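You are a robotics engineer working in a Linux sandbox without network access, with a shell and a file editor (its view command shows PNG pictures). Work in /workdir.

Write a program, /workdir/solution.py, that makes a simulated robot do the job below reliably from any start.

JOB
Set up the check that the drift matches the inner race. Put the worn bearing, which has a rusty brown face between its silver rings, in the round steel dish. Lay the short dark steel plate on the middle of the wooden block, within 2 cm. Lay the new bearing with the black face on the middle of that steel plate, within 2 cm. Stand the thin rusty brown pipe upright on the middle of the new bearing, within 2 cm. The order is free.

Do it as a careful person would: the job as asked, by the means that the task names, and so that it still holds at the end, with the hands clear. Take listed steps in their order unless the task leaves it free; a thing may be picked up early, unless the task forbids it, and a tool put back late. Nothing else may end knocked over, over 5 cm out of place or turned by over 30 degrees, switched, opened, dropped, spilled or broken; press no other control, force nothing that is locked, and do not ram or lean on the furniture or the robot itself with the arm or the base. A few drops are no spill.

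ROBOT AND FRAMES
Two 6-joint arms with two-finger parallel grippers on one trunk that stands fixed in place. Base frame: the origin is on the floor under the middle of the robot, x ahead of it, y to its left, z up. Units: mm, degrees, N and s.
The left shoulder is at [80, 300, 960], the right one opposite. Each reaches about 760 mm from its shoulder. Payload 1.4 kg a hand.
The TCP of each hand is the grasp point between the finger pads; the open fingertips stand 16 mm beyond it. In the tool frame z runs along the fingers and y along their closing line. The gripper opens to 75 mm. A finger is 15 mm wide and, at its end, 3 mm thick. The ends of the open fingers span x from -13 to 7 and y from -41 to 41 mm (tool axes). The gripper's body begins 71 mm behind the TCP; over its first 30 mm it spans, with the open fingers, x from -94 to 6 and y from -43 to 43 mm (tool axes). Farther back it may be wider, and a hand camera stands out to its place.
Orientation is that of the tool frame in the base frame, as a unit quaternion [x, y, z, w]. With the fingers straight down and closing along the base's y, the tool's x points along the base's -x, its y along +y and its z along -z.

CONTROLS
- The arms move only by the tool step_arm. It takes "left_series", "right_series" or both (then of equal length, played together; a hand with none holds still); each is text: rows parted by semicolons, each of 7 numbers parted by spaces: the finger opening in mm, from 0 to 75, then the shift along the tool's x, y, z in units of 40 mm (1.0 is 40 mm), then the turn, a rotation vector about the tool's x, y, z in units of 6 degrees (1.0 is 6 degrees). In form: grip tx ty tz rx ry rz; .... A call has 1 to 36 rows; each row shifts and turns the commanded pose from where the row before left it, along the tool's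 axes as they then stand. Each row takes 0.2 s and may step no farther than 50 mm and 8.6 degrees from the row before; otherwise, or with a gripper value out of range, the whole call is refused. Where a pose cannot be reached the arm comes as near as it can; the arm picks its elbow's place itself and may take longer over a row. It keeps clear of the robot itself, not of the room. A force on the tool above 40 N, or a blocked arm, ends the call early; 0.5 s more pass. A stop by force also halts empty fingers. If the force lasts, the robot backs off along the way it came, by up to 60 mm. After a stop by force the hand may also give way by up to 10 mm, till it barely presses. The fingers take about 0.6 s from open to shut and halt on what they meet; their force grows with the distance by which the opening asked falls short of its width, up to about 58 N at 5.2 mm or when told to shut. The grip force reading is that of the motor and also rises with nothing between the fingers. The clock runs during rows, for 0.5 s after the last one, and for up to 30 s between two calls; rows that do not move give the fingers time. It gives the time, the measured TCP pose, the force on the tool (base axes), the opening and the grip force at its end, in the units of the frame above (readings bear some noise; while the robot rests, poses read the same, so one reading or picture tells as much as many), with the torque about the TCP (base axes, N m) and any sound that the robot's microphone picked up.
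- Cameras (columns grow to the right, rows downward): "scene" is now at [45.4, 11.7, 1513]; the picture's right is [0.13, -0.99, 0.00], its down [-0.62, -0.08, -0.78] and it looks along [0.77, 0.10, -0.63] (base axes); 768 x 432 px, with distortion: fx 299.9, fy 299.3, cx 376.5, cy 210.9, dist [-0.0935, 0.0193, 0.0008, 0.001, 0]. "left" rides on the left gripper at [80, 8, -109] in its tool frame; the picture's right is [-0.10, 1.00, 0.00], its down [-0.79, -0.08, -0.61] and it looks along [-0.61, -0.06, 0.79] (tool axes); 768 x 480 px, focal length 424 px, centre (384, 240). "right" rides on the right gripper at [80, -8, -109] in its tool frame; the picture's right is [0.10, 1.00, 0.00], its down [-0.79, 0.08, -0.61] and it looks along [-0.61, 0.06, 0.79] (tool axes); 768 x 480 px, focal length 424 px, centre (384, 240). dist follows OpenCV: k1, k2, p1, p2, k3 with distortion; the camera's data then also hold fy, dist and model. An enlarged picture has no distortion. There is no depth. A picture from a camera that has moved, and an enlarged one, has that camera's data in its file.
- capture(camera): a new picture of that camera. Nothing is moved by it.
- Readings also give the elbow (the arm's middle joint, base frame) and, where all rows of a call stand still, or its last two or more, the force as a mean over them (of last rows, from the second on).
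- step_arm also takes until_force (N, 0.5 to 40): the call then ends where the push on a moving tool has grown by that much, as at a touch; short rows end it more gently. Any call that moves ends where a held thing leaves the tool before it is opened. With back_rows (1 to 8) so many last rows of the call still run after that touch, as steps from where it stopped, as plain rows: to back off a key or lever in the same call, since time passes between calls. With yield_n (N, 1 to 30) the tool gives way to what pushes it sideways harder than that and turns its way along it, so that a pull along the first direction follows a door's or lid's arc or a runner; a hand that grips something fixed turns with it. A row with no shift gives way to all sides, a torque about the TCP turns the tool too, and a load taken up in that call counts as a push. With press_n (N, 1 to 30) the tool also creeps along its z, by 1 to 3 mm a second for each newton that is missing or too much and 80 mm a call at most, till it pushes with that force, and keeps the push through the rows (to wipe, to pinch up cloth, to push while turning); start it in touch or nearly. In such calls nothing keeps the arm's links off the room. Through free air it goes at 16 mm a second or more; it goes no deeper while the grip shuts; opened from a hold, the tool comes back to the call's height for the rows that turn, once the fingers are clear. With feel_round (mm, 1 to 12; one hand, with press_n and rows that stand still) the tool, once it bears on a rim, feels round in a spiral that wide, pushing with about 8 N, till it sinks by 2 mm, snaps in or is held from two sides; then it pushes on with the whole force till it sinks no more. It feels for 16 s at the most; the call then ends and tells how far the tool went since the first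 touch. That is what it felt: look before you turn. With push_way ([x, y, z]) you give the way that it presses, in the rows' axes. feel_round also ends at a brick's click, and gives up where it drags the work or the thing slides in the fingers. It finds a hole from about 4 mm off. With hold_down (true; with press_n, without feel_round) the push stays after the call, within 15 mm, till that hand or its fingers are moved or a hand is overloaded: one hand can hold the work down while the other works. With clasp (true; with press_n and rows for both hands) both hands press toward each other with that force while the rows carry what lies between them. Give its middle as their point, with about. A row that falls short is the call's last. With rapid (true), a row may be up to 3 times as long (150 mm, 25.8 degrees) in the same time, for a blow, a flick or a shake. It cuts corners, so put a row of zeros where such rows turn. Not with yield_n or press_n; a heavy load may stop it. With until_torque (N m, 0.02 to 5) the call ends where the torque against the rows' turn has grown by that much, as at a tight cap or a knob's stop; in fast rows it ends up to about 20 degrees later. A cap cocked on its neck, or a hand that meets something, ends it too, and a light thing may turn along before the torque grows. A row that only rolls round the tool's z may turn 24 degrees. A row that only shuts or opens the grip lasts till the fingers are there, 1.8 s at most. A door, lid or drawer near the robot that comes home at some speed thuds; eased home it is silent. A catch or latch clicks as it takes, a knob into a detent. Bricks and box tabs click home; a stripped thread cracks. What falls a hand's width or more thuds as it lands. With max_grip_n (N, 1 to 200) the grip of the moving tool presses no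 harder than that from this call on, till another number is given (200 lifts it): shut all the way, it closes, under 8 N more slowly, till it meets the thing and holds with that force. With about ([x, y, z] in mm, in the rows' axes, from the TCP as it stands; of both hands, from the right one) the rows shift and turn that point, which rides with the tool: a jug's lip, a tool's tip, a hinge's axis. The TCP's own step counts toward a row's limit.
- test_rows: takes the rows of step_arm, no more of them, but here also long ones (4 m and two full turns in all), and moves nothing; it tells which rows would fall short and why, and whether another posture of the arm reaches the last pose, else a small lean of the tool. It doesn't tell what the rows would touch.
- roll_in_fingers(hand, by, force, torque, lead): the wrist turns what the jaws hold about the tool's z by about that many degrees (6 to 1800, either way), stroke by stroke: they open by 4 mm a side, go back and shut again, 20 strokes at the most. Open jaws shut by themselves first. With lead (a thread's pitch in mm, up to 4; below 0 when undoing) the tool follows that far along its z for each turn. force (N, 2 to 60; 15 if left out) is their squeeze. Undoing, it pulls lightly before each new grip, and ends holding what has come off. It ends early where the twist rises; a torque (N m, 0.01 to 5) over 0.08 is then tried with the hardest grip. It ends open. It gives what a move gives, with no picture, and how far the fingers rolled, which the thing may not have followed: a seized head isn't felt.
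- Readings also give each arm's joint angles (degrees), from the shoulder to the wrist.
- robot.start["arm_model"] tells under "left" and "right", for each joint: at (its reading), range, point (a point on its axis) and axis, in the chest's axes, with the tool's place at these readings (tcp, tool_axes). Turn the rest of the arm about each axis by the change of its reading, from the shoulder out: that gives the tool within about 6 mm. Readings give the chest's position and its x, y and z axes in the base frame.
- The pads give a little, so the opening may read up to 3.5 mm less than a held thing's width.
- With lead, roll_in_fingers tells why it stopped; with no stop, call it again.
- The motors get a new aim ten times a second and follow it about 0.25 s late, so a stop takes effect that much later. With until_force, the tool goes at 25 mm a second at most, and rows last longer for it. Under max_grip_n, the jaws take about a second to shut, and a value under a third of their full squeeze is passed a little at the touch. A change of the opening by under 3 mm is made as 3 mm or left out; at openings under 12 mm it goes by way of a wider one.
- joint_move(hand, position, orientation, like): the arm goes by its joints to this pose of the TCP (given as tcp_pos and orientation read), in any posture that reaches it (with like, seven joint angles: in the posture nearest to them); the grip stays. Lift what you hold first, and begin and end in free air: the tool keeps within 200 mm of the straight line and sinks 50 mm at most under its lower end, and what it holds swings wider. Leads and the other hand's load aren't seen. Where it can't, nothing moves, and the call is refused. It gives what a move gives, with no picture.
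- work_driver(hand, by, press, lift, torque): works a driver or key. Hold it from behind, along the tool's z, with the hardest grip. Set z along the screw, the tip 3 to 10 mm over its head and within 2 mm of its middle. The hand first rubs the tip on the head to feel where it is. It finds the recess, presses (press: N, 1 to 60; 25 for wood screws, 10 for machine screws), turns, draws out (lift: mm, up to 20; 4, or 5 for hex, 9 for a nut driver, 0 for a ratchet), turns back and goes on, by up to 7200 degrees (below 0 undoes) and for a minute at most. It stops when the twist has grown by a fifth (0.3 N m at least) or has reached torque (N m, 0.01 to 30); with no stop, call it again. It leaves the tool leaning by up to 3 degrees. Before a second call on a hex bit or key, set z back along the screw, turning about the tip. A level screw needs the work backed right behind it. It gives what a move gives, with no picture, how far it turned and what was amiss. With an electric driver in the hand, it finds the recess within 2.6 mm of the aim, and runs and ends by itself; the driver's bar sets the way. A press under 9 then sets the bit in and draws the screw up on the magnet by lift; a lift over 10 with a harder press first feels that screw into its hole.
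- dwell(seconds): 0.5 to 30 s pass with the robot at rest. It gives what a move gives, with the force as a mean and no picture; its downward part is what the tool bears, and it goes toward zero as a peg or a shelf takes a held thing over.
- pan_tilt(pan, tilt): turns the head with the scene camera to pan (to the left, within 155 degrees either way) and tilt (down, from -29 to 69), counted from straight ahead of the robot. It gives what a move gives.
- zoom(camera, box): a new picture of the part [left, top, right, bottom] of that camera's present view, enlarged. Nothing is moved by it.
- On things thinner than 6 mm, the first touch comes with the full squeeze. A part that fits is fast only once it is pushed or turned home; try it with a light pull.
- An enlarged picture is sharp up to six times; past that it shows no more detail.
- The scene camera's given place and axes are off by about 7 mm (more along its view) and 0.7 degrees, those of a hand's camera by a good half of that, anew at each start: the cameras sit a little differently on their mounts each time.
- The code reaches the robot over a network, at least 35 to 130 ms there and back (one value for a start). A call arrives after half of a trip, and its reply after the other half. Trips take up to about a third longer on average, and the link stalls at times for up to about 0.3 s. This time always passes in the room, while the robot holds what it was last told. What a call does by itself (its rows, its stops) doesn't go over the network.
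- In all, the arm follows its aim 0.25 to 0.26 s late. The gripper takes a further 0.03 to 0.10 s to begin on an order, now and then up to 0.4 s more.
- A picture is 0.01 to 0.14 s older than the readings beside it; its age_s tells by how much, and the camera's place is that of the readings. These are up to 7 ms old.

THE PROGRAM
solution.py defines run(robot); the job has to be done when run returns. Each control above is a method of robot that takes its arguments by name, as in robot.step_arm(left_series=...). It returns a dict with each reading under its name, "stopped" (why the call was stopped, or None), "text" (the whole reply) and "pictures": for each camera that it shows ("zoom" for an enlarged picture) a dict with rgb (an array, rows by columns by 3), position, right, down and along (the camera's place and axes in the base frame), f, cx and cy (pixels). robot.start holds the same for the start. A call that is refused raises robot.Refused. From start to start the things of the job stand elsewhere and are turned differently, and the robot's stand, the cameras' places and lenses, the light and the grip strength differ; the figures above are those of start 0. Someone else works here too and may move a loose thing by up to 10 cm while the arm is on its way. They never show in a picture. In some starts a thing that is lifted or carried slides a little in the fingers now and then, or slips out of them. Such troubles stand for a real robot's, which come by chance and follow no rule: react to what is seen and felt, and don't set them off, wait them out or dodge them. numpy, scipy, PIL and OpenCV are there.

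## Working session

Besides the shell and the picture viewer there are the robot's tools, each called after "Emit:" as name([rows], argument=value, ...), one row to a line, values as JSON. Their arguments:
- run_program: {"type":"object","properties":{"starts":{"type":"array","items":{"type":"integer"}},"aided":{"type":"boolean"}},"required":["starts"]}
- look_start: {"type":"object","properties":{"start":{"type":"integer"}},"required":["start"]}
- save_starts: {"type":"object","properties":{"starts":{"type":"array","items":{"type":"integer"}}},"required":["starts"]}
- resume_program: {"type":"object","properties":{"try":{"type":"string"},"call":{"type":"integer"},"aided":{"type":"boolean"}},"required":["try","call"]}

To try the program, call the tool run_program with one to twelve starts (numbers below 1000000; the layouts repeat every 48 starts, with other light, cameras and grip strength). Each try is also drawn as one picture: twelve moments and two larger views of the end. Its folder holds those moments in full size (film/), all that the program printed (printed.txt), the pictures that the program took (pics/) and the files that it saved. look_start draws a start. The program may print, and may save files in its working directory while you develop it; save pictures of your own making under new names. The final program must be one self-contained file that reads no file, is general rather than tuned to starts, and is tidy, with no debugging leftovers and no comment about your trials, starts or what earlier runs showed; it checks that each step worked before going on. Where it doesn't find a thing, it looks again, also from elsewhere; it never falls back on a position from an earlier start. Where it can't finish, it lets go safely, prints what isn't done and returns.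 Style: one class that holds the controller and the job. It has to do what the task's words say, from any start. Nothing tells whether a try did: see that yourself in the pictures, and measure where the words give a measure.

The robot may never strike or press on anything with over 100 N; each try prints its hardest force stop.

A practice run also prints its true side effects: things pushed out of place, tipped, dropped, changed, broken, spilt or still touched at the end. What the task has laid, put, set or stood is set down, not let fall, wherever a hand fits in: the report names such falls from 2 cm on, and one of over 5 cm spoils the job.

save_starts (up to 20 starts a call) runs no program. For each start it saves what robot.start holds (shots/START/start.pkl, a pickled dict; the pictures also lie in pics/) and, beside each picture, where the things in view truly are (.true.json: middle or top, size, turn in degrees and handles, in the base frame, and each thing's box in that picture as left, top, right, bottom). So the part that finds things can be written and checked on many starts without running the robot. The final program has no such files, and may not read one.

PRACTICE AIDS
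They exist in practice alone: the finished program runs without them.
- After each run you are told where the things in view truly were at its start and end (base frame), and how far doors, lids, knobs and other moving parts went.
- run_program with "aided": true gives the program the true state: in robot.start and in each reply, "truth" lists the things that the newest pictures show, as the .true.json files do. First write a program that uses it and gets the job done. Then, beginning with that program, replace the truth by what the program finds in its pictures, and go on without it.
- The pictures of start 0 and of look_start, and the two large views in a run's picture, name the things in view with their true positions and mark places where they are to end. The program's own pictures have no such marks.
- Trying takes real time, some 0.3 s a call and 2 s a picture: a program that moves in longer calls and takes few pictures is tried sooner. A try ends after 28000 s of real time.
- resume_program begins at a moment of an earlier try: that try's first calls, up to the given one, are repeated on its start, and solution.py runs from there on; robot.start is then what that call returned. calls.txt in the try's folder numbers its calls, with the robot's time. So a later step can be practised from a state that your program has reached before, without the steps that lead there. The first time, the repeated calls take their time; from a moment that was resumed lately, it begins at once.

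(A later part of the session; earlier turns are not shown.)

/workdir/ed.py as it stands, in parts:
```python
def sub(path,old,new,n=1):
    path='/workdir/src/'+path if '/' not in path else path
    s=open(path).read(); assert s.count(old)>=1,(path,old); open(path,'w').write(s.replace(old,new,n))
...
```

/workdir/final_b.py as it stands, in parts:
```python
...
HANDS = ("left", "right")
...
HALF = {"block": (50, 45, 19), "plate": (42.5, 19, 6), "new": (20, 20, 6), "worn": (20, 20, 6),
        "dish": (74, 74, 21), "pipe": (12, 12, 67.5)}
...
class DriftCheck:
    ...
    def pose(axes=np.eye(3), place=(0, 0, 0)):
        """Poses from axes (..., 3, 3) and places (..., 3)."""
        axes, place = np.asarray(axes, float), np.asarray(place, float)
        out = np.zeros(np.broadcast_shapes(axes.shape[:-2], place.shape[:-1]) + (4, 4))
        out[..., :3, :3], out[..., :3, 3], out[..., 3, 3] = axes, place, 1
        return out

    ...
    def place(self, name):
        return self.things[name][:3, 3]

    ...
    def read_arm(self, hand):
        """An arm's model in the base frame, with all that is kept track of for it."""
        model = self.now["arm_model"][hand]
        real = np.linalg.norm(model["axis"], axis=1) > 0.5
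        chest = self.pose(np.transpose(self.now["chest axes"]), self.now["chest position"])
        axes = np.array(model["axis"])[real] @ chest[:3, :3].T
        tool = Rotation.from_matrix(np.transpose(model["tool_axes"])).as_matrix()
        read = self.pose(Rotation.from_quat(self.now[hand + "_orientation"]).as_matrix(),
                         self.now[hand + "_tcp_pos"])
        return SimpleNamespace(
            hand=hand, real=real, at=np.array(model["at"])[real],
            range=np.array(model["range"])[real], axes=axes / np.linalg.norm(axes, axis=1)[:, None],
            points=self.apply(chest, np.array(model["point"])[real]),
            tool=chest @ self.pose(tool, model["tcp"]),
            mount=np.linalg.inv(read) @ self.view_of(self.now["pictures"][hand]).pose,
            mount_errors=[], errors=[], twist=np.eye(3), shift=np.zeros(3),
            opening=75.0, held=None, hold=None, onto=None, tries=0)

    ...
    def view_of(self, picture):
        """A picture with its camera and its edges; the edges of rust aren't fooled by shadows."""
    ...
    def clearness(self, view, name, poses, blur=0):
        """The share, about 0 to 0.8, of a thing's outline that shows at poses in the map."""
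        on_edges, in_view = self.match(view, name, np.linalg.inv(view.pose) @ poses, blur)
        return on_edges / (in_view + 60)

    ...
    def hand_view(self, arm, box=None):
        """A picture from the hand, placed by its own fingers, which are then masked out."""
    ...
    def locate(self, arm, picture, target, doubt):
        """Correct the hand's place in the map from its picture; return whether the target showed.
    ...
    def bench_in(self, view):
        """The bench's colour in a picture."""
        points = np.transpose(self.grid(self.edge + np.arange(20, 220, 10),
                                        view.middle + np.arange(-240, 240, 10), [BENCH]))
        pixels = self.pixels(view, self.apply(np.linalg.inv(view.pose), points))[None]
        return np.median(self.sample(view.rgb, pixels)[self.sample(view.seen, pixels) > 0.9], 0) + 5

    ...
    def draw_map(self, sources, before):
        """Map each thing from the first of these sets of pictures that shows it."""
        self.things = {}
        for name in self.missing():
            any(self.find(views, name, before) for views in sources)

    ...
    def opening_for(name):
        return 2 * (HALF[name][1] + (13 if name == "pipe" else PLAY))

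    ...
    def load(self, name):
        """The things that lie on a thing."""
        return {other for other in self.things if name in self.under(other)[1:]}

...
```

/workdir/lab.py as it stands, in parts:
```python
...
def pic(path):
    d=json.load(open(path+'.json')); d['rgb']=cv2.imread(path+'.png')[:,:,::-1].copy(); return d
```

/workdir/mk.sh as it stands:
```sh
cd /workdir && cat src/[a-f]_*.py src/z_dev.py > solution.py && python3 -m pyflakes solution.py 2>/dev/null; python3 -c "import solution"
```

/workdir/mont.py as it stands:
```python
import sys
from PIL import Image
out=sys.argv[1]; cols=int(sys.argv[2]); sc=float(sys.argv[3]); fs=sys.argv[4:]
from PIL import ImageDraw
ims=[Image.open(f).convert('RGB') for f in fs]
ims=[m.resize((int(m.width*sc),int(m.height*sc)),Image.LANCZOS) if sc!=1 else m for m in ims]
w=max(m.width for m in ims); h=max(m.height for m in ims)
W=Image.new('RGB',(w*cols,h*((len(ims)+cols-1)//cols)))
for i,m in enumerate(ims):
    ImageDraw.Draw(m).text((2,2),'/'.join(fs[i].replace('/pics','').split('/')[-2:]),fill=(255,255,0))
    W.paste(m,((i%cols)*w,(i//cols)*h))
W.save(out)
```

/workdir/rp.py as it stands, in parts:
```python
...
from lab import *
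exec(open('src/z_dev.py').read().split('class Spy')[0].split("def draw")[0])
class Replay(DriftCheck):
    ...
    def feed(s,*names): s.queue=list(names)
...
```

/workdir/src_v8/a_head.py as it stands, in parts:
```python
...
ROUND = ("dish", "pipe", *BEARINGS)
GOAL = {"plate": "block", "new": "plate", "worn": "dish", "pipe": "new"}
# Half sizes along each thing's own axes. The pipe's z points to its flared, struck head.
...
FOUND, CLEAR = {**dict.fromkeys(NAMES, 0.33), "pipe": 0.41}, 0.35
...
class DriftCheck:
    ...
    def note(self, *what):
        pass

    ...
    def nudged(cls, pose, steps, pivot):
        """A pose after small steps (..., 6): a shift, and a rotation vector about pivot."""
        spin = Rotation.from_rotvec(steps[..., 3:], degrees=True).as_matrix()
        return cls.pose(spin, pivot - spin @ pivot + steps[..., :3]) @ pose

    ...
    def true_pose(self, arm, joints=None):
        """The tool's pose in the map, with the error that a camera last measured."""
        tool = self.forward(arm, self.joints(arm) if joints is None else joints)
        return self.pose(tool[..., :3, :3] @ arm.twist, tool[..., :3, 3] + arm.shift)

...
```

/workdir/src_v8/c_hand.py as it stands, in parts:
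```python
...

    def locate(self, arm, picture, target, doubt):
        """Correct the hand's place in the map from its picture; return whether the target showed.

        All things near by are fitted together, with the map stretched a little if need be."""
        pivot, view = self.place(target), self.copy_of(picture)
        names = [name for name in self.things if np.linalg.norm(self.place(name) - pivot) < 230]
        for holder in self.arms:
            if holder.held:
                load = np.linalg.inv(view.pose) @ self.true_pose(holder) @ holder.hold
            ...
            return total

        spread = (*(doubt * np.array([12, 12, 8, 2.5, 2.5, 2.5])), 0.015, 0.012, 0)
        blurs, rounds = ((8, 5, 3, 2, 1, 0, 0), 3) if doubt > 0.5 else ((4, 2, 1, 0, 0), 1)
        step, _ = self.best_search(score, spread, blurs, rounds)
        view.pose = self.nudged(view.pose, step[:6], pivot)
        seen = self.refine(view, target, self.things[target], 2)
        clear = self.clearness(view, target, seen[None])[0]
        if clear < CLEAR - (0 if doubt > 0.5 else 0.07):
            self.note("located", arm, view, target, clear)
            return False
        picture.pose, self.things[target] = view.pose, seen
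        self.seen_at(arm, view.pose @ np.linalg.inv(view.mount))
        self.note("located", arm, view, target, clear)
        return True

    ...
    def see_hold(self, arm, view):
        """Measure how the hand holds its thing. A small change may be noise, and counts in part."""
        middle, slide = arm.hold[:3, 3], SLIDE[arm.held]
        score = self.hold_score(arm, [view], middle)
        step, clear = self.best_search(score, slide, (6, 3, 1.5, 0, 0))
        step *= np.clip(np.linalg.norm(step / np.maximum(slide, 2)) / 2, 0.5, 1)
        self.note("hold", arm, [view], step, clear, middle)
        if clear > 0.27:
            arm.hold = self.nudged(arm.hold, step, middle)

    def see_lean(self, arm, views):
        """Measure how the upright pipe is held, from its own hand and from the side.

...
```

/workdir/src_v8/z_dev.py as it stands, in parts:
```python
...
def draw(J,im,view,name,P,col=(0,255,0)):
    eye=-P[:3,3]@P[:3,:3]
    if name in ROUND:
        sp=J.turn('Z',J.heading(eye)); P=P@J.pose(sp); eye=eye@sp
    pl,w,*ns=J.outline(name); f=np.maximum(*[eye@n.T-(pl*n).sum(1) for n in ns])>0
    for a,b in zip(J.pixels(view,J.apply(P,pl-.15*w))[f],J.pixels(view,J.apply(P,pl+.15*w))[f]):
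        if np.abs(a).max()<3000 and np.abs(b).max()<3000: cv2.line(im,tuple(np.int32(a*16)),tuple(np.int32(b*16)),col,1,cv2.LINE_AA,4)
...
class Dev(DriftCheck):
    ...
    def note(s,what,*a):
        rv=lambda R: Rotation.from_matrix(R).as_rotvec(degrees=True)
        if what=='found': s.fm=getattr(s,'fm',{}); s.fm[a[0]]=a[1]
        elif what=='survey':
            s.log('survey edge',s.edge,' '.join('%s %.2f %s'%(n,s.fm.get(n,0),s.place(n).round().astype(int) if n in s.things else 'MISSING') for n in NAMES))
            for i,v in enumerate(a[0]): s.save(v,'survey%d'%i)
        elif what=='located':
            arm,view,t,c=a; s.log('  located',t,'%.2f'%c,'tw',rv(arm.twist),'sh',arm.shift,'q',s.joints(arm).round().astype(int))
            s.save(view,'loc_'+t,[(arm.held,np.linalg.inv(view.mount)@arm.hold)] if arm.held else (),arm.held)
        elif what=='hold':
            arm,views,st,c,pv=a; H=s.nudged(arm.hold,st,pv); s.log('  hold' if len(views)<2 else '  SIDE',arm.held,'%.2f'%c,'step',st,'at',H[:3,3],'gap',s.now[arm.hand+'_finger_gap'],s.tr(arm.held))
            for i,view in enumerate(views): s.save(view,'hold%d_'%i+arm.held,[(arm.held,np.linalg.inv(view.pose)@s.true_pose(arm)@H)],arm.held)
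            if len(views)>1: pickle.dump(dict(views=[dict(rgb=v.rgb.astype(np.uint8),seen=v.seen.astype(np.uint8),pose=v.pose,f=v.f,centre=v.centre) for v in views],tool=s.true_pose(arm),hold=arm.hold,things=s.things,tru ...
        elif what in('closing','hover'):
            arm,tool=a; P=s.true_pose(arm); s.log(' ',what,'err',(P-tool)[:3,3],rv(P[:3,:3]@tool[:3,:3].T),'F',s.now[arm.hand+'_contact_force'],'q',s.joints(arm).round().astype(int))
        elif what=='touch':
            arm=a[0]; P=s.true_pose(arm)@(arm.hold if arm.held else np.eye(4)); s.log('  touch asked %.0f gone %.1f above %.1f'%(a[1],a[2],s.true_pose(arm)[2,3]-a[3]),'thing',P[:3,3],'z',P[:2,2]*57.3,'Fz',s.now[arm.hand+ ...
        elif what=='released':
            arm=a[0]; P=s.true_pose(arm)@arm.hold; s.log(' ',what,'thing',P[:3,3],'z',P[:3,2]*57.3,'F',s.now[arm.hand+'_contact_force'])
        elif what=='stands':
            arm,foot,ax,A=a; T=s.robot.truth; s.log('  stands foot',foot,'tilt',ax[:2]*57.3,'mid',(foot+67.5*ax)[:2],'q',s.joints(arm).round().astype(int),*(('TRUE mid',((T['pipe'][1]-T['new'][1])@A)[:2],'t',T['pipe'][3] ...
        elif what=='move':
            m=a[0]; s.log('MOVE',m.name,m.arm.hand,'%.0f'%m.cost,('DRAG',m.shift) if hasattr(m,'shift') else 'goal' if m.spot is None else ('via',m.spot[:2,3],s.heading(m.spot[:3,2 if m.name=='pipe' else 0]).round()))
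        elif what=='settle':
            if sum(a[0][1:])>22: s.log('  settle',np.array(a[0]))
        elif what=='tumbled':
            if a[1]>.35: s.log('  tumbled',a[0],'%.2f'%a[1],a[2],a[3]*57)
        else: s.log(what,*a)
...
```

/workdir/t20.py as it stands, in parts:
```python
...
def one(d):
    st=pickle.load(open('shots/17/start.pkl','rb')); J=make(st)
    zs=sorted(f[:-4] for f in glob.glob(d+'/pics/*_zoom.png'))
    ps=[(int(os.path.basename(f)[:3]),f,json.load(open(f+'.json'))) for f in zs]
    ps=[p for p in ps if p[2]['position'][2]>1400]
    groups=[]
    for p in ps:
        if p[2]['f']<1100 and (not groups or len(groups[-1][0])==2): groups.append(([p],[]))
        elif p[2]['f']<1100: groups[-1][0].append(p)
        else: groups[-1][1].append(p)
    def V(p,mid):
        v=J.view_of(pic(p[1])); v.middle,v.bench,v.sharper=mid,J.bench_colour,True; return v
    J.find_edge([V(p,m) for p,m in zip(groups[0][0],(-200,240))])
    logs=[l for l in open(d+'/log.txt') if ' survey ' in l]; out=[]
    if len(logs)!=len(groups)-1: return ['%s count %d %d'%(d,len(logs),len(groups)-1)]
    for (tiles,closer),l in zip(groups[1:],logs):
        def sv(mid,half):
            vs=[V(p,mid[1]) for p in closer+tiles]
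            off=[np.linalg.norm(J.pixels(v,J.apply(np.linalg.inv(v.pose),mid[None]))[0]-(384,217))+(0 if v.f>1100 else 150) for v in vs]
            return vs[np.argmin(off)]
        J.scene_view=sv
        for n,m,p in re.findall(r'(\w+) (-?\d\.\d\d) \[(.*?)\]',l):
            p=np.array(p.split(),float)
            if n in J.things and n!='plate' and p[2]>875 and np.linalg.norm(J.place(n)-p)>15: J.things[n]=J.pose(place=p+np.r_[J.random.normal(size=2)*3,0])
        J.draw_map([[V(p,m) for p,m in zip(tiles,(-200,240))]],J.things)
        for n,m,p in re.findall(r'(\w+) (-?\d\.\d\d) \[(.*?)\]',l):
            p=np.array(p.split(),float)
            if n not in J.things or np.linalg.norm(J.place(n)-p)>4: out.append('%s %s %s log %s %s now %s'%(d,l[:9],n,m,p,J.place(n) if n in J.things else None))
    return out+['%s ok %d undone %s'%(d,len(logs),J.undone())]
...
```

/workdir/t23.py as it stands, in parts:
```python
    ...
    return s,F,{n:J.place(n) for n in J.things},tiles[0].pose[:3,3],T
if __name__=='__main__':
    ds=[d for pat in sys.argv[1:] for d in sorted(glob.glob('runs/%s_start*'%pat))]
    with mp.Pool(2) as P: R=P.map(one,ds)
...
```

View /workdir/v/m.png

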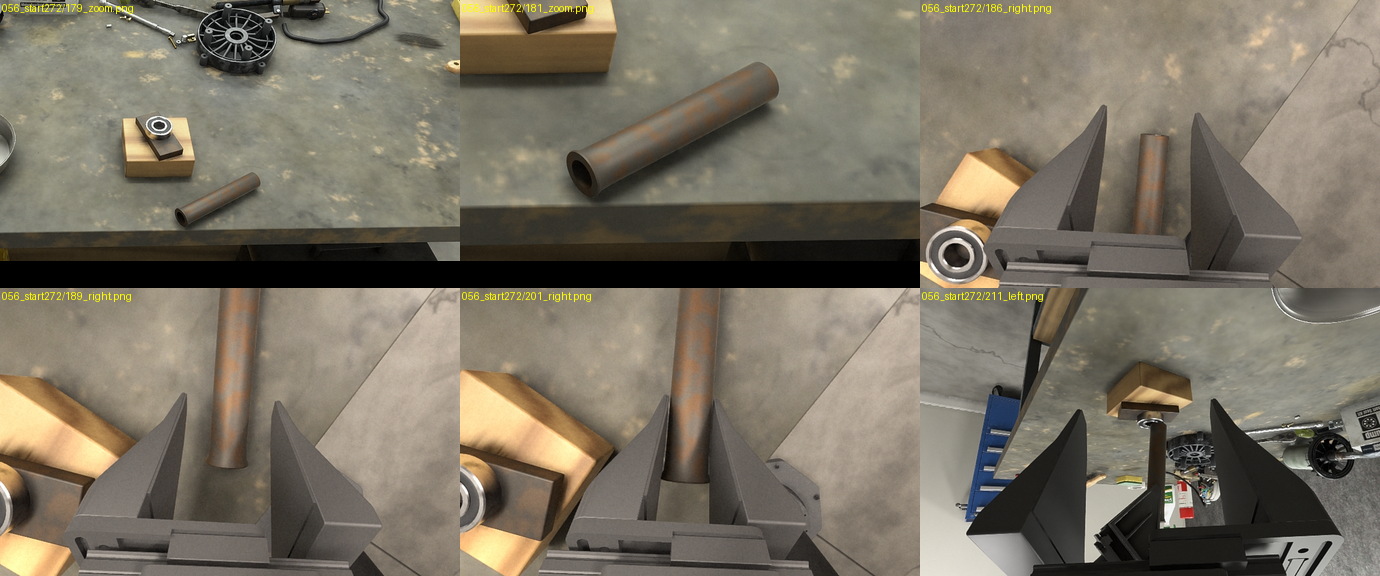

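Emit:
save_starts(starts=[272])

```text
shots/272: start.pkl, pics/000_scene.true.json, pics/000_right.true.json, pics/000_left.true.json
```

```bash
cd /workdir && cat > t25.py <<'E'
from rp import *
J=Replay('runs/056_start272'); J.edge=480.
T=[]
for n,y in (('179',-200),('180',240)):
    v=J.view_of(pic(J.d+n+'_zoom')); v.middle=y; v.sharper=False; T.append(v)
J.bench_colour=np.mean([J.bench_in(v) for v in T],0)
for v in T: v.bench=J.bench_colour
J.draw_map([T],{})
for n,P in J.things.items(): print(n,P[:3,3],P[:3,2]*57)
R=J.arms[1]; R.mount_errors=[np.zeros(3)]*5
ims=[]
for n,d,gap in (('186',.8,50),('189',.3,50)):
    J.now['right_finger_gap']=gap; J.feed(n); v=J.hand_view(R); ok=J.locate(R,v,'pipe',d); print(ok,J.place('pipe'),J.things['pipe'][:3,2]*57)
    im=(v.rgb*(.7+.3*v.seen[...,None])).astype(np.uint8)
    for m,P in J.things.items(): draw(J,im,v,m,np.linalg.inv(v.pose)@P)
    ims.append(im)
cv2.imwrite('v/m.png',np.hstack(ims)[:,:,::-1])
pickle.dump(J.things,open('v/th272.pkl','wb'))
E
python3 t25.py
```

```text
block [ 616.5 -118.4  879. ] [ 0.  0. 57.]
dish [605.  171.3 881. ] [ 0.  0. 57.]
plate [ 616.9 -119.4  904. ] [ 0.  0. 57.]
new [ 620.2 -118.4  916. ] [ 0.  0. 57.]
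worn [607.1 173.6 880. ] [ 0.  0. 57.]
pipe [ 521.9 -198.8  873. ] [-29.2  49.    1. ]
   loc right pipe 0.59 [-0.3  2.9 -1.5] [-4.  13.1  5.3]
True [ 522.2 -198.6  873. ] [-28.7  49.3   1. ]
   loc right pipe 0.38 [-0.   2.1 -0.1] [-8.2 11.   1.5]
True [ 524.1 -202.   873. ] [-28.8  49.2   1. ]
```

View /workdir/v/m.png

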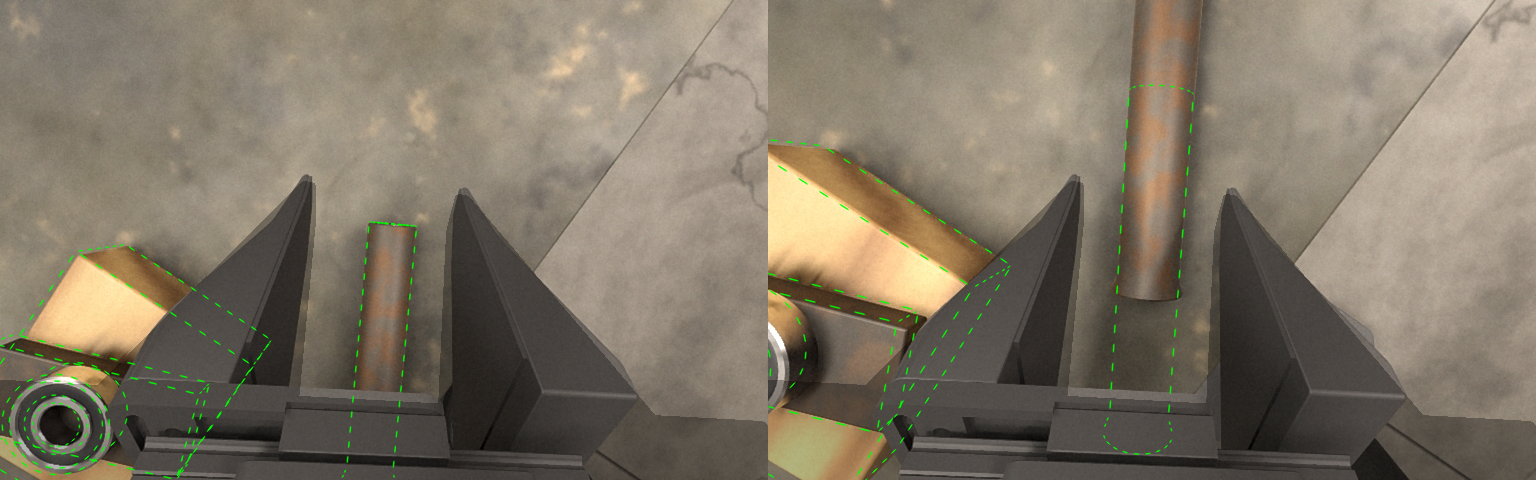

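```bash
cd /workdir && cat > t26.py <<'E'
"""Offline: how much clearer do plate and pipe show when slid along themselves, in the approach pictures?"""
from rp import *
import sys,json,os
from multiprocessing import Pool
def one(d):
    out=[]
    J=Replay('runs/056_start272'); J.d=d+'/pics/'; J.verbose=False
    files=[os.path.basename(f)[:-5] for f in sorted(glob.glob(J.d+'*.json')) if 'true' not in f]
    log=open(d+'/log.txt').read().split('\n')
    J.edge=[float(l.split()[4]) for l in log if ' survey edge' in l][0]
    moves=[l.split()[3:5] for l in log if ' MOVE ' in l]
    meta={f:json.load(open(J.d+f+'.json')) for f in files}
    istile=lambda f: f.endswith('zoom') and meta[f]['position'][2]>1400 and meta[f]['f']<1200
    for i,f in enumerate(files[:-4]):
        if not(istile(f) and istile(files[i+1])): continue
        j=i+2
        while j<len(files) and files[j].endswith('zoom') and not istile(files[j]): j+=1
        if j+1>=len(files) or files[j].endswith('zoom') or files[j+1][4:]!=files[j][4:]: continue
        T=[]
        for n,y in ((f,-200),(files[i+1],240)):
            v=J.view_of(pic(J.d+n)); v.middle=y; v.sharper=False; T.append(v)
        J.bench_colour=np.mean([J.bench_in(v) for v in T],0)
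        for v in T: v.bench=J.bench_colour
        J.draw_map([T],{})
        arm=J.arms[HANDS.index(files[j][4:])]; arm.mount_errors=[np.zeros(3)]*5; arm.twist,arm.shift=np.eye(3),np.zeros(3)
        tcp=(J.view_of(pic(J.d+files[j+1])).pose@np.linalg.inv(arm.mount))[:3,3]
        name=min(J.things,key=lambda n: np.linalg.norm(J.place(n)-tcp+(0,0,35)))
        if name not in('plate','pipe'): continue
        for k,doubt in ((j,.8),(j+1,.3)):
            J.now[arm.hand+'_finger_gap']=J.opening_for(name); J.feed(files[k][:3]); v=J.hand_view(arm)
            ok=J.locate(arm,v,name,doubt)
            if not ok: out.append((d[-3:],files[k],name,'lost')); break
            sh=np.arange(-110,111); P=J.things[name]@J.pose(place=np.outer(sh,np.eye(3)[np.argmax(HALF[name])]))
            c=J.clearness(v,name,P,1); far=np.abs(sh)>12
            out.append((d[-3:],files[k],name,'%.2f'%c[~far].max(),'%+.2f'%(c[far].max()-c[~far].max()),int(sh[far][np.argmax(c[far])])))
    return out
if __name__=='__main__':
    ds=sorted(sum([glob.glob('runs/%s_start*'%a) for a in sys.argv[1:]],[]))
    with Pool(4) as p: R=sum(p.map(one,ds),[])
    for n in('plate','pipe'):
        r=sorted([x for x in R if x[2]==n and x[3]!='lost'],key=lambda x:-float(x[4])); print(n,len(r)); [print('  ',*x) for x in r[:8]]
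E
cat >> t25.py <<'E'
sh=np.arange(-110,111); P=J.things['pipe']@J.pose(place=np.outer(sh,(0,0,1)))
c=J.clearness(v,'pipe',P,1); print((100*c[::5]).astype(int),sh[np.argmax(c)],c.max(),c[110])
E
python3 t25.py | tail -3; nproc; OMP_NUM_THREADS=1 timeout 560 python3 t26.py 053
```

```text
   loc right pipe 0.38 [-0.   2.1 -0.1] [-8.2 11.   1.5]
True [ 524.1 -202.   873. ] [-28.8  49.2   1. ]
[ 30  39  41  65  66  67  67  71  72  70  86  74  70  69  69  66  60  60  56  59  52  49  50  43  37  43  38  29  30  28  14   4   0   7   3 -13 -10  -7   0   1   1   4   0  -8   1] -59 0.8866787367680552 0.50457282926117
2
plate 22
   251 075_left plate 0.82 -0.16 85
   250 080_right plate 0.87 -0.20 -85
   255 066_right plate 0.89 -0.21 -86
   255 093_right plate 0.87 -0.25 -85
   256 075_left plate 0.90 -0.25 85
   248 077_right plate 0.83 -0.26 -85
   248 080_right plate 0.84 -0.26 -97
   254 074_right plate 0.84 -0.29 -85
pipe 56
   252 243_right pipe 0.75 -0.03 20
   255 256_right pipe 0.64 -0.03 13
   238 172_right pipe 0.85 -0.05 16
   252 185_right pipe 0.83 -0.05 13
   248 158_right pipe 0.84 -0.06 16
   252 214_right pipe 0.86 -0.06 16
   253 167_right pipe 0.82 -0.06 15
   247 164_right pipe 0.88 -0.07 23
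```

```bash
cd /workdir && cat ed.py && python3 - <<'E'
from ed import sub
sub('src/a_head.py','''GOAL = {"plate": "block",''','''LENGTHWISE = {"plate": (1, 0, 0), "pipe": (0, 0, 1)}
GOAL = {"plate": "block",''')
sub('src/c_hand.py','''    def locate(self, arm, picture, target, doubt):''','''    def slide(self, view, name, pose):
        """How far along itself a long thing shows from this pose; zero unless that is plain.

        Its long sides alone would pass for it where it no longer is."""
        shifts = np.outer(np.arange(-110, 111), LENGTHWISE.get(name, (0, 0, 0)))
        clear = self.clearness(view, name, pose @ self.pose(place=shifts), 1)
        far = np.abs(shifts).max(1) > 12
        best = np.argmax(clear - 0.1 * far)
        self.note("slide", name, clear, far, shifts)
        return shifts[best] * far[best]

    def locate(self, arm, picture, target, doubt):''')
sub('src/c_hand.py','''        if clear < CLEAR - (0 if doubt > 0.5 else 0.07):
''','''        if clear < CLEAR - (0 if doubt > 0.5 else 0.07) or self.slide(view, target, seen).any():
''')
sub('src/c_hand.py','''            arm.hold = self.nudged(arm.hold, step, middle)
''','''            arm.hold = self.nudged(arm.hold, step, middle)
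            shift = self.slide(view, arm.held, self.true_pose(arm) @ arm.hold)
            arm.hold = arm.hold @ self.pose(place=shift)
''')
sub('src/z_dev.py','''        elif what=='settle':''','''        elif what=='slide':
            n,c,far,sh=a
            if far.any(): s.log('  slide',n,'held' if any(x.held==n for x in s.arms) else 'free','%.2f %+.2f'%(c[~far].max(),c[far].max()-c[~far].max()),sh[far][np.argmax(c[far])].sum())
        elif what=='settle':''')
E
ls runs/056_start273/pics/*.png | xargs -n1 basename | tr '\n' ' '
```

```text
def sub(path,old,new,n=1):
    path='/workdir/src/'+path if '/' not in path else path
    s=open(path).read(); assert s.count(old)>=1,(path,old); open(path,'w').write(s.replace(old,new,n))
def cut(path,a,b,new=''):
    path='/workdir/src/'+path
    s=open(path).read(); i=s.index(a); j=s.index(b,i) if b else len(s); open(path,'w').write(s[:i]+new+s[j:])
000_left.png 000_right.png 000_scene.png 007_scene.png 008_zoom.png 009_zoom.png 010_zoom.png 011_zoom.png 012_zoom.png 014_zoom.png 015_zoom.png 016_zoom.png 017_zoom.png 019_zoom.png 022_left.png 027_right.png 032_left.png 036_left.png 049_left.png 052_left.png 067_zoom.png 068_zoom.png 069_zoom.png 071_zoom.png 074_right.png 077_right.png 090_right.png 093_right.png 100_right.png 114_zoom.png 115_zoom.png 116_zoom.png 117_zoom.png 120_left.png 125_left.png 135_left.png 138_left.png 141_left.png 149_zoom.png 150_zoom.png 151_zoom.png 153_zoom.png 155_right.png 160_right.png 170_right.png 182_zoom.png 183_zoom.png 184_zoom.png 185_zoom.png 187_right.png 193_right.png 204_right.png 208_right.png 215_left.png 216_right.png 218_zoom.png 220_right.png 221_zoom.png 226_right.png 227_zoom.png 235_right.png 236_zoom.png 240_right.png 241_zoom.png 250_zoom.png 251_zoom.png 252_zoom.png 253_zoom.png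 
```

```bash
cd /workdir && p=runs/056_start273/pics; python3 mont.py v/m.png 3 0.6 $p/077_right.png $p/090_right.png $p/093_right.png $p/100_right.png $p/114_zoom.png $p/250_zoom.png; for n in 090 093 100; do cat $p/${n}_right.json; echo; done; sed -n 74,98p runs/056_start273/calls.txt | tr '\n' ';'
```

```text
{"position": [518.4, -108.9, 923.8], "right": [-0.9916, -0.0661, -0.111], "down": [-0.116, 0.079, 0.9901], "along": [-0.0566, 0.9947, -0.086], "f": 424.2, "cx": 384.0, "cy": 240.0, "age_s": 0.055}
{"position": [452.0, -102.2, 987.2], "right": [-0.5794, 0.8143, -0.0332], "down": [0.1058, 0.1155, 0.9876], "along": [0.8081, 0.5688, -0.1531], "f": 424.2, "cx": 384.0, "cy": 240.0, "age_s": 0.025}
{"position": [513.5, -74.1, 946.8], "right": [-0.56, 0.8241, -0.0842], "down": [0.0759, 0.1523, 0.9855], "along": [0.825, 0.5455, -0.1478], "f": 424.2, "cx": 384.0, "cy": 240.0, "age_s": 0.053}
74 163.4 s step_arm;75 164.9 s step_arm;76 165.9 s step_arm;77 166.7 s step_arm;78 167.6 s step_arm;79 167.7 s capture;80 169.3 s step_arm;81 170.4 s step_arm;82 171.3 s step_arm;83 172.1 s step_arm;84 173.8 s step_arm;85 175.2 s step_arm;86 176.4 s step_arm;87 177.7 s step_arm;88 179.3 s step_arm;89 181.6 s step_arm;90 189.2 s step_arm;91 189.3 s zoom;92 189.5 s zoom;93 197.1 s zoom;94 197.4 s zoom;95 203.3 s step_arm;96 203.4 s capture;97 209.3 s step_arm;98 210.7 s step_arm;
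```

View /workdir/v/m.png

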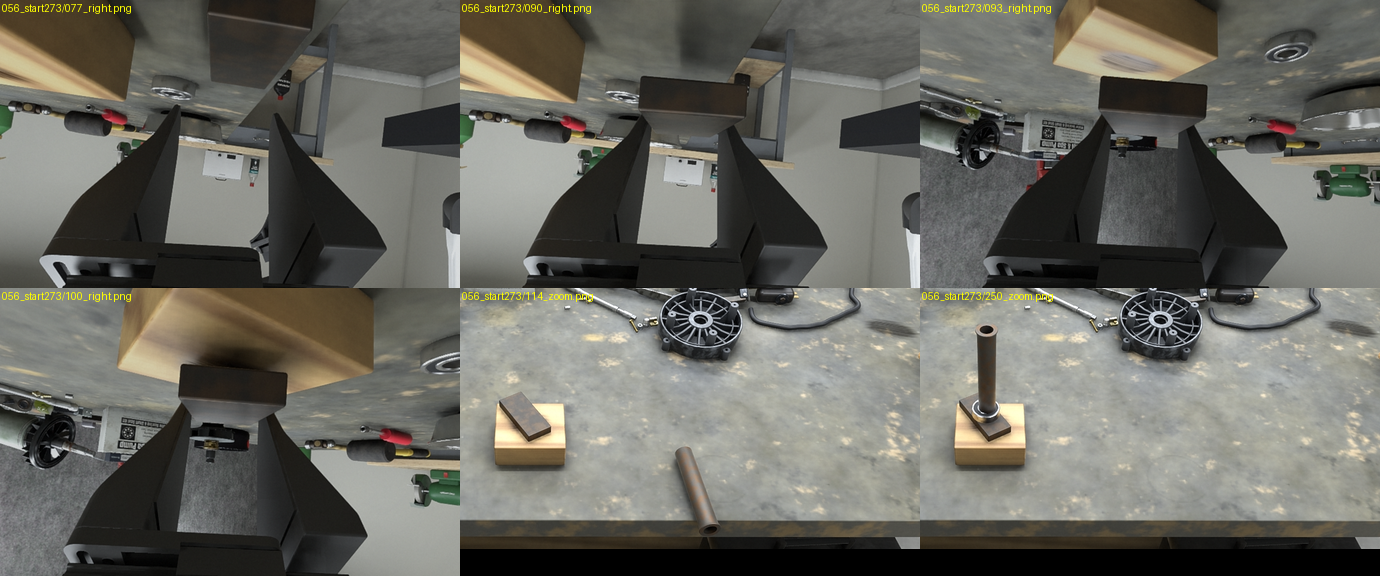

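```bash
cd /workdir && sh mk.sh
```

```text
(no output)
```

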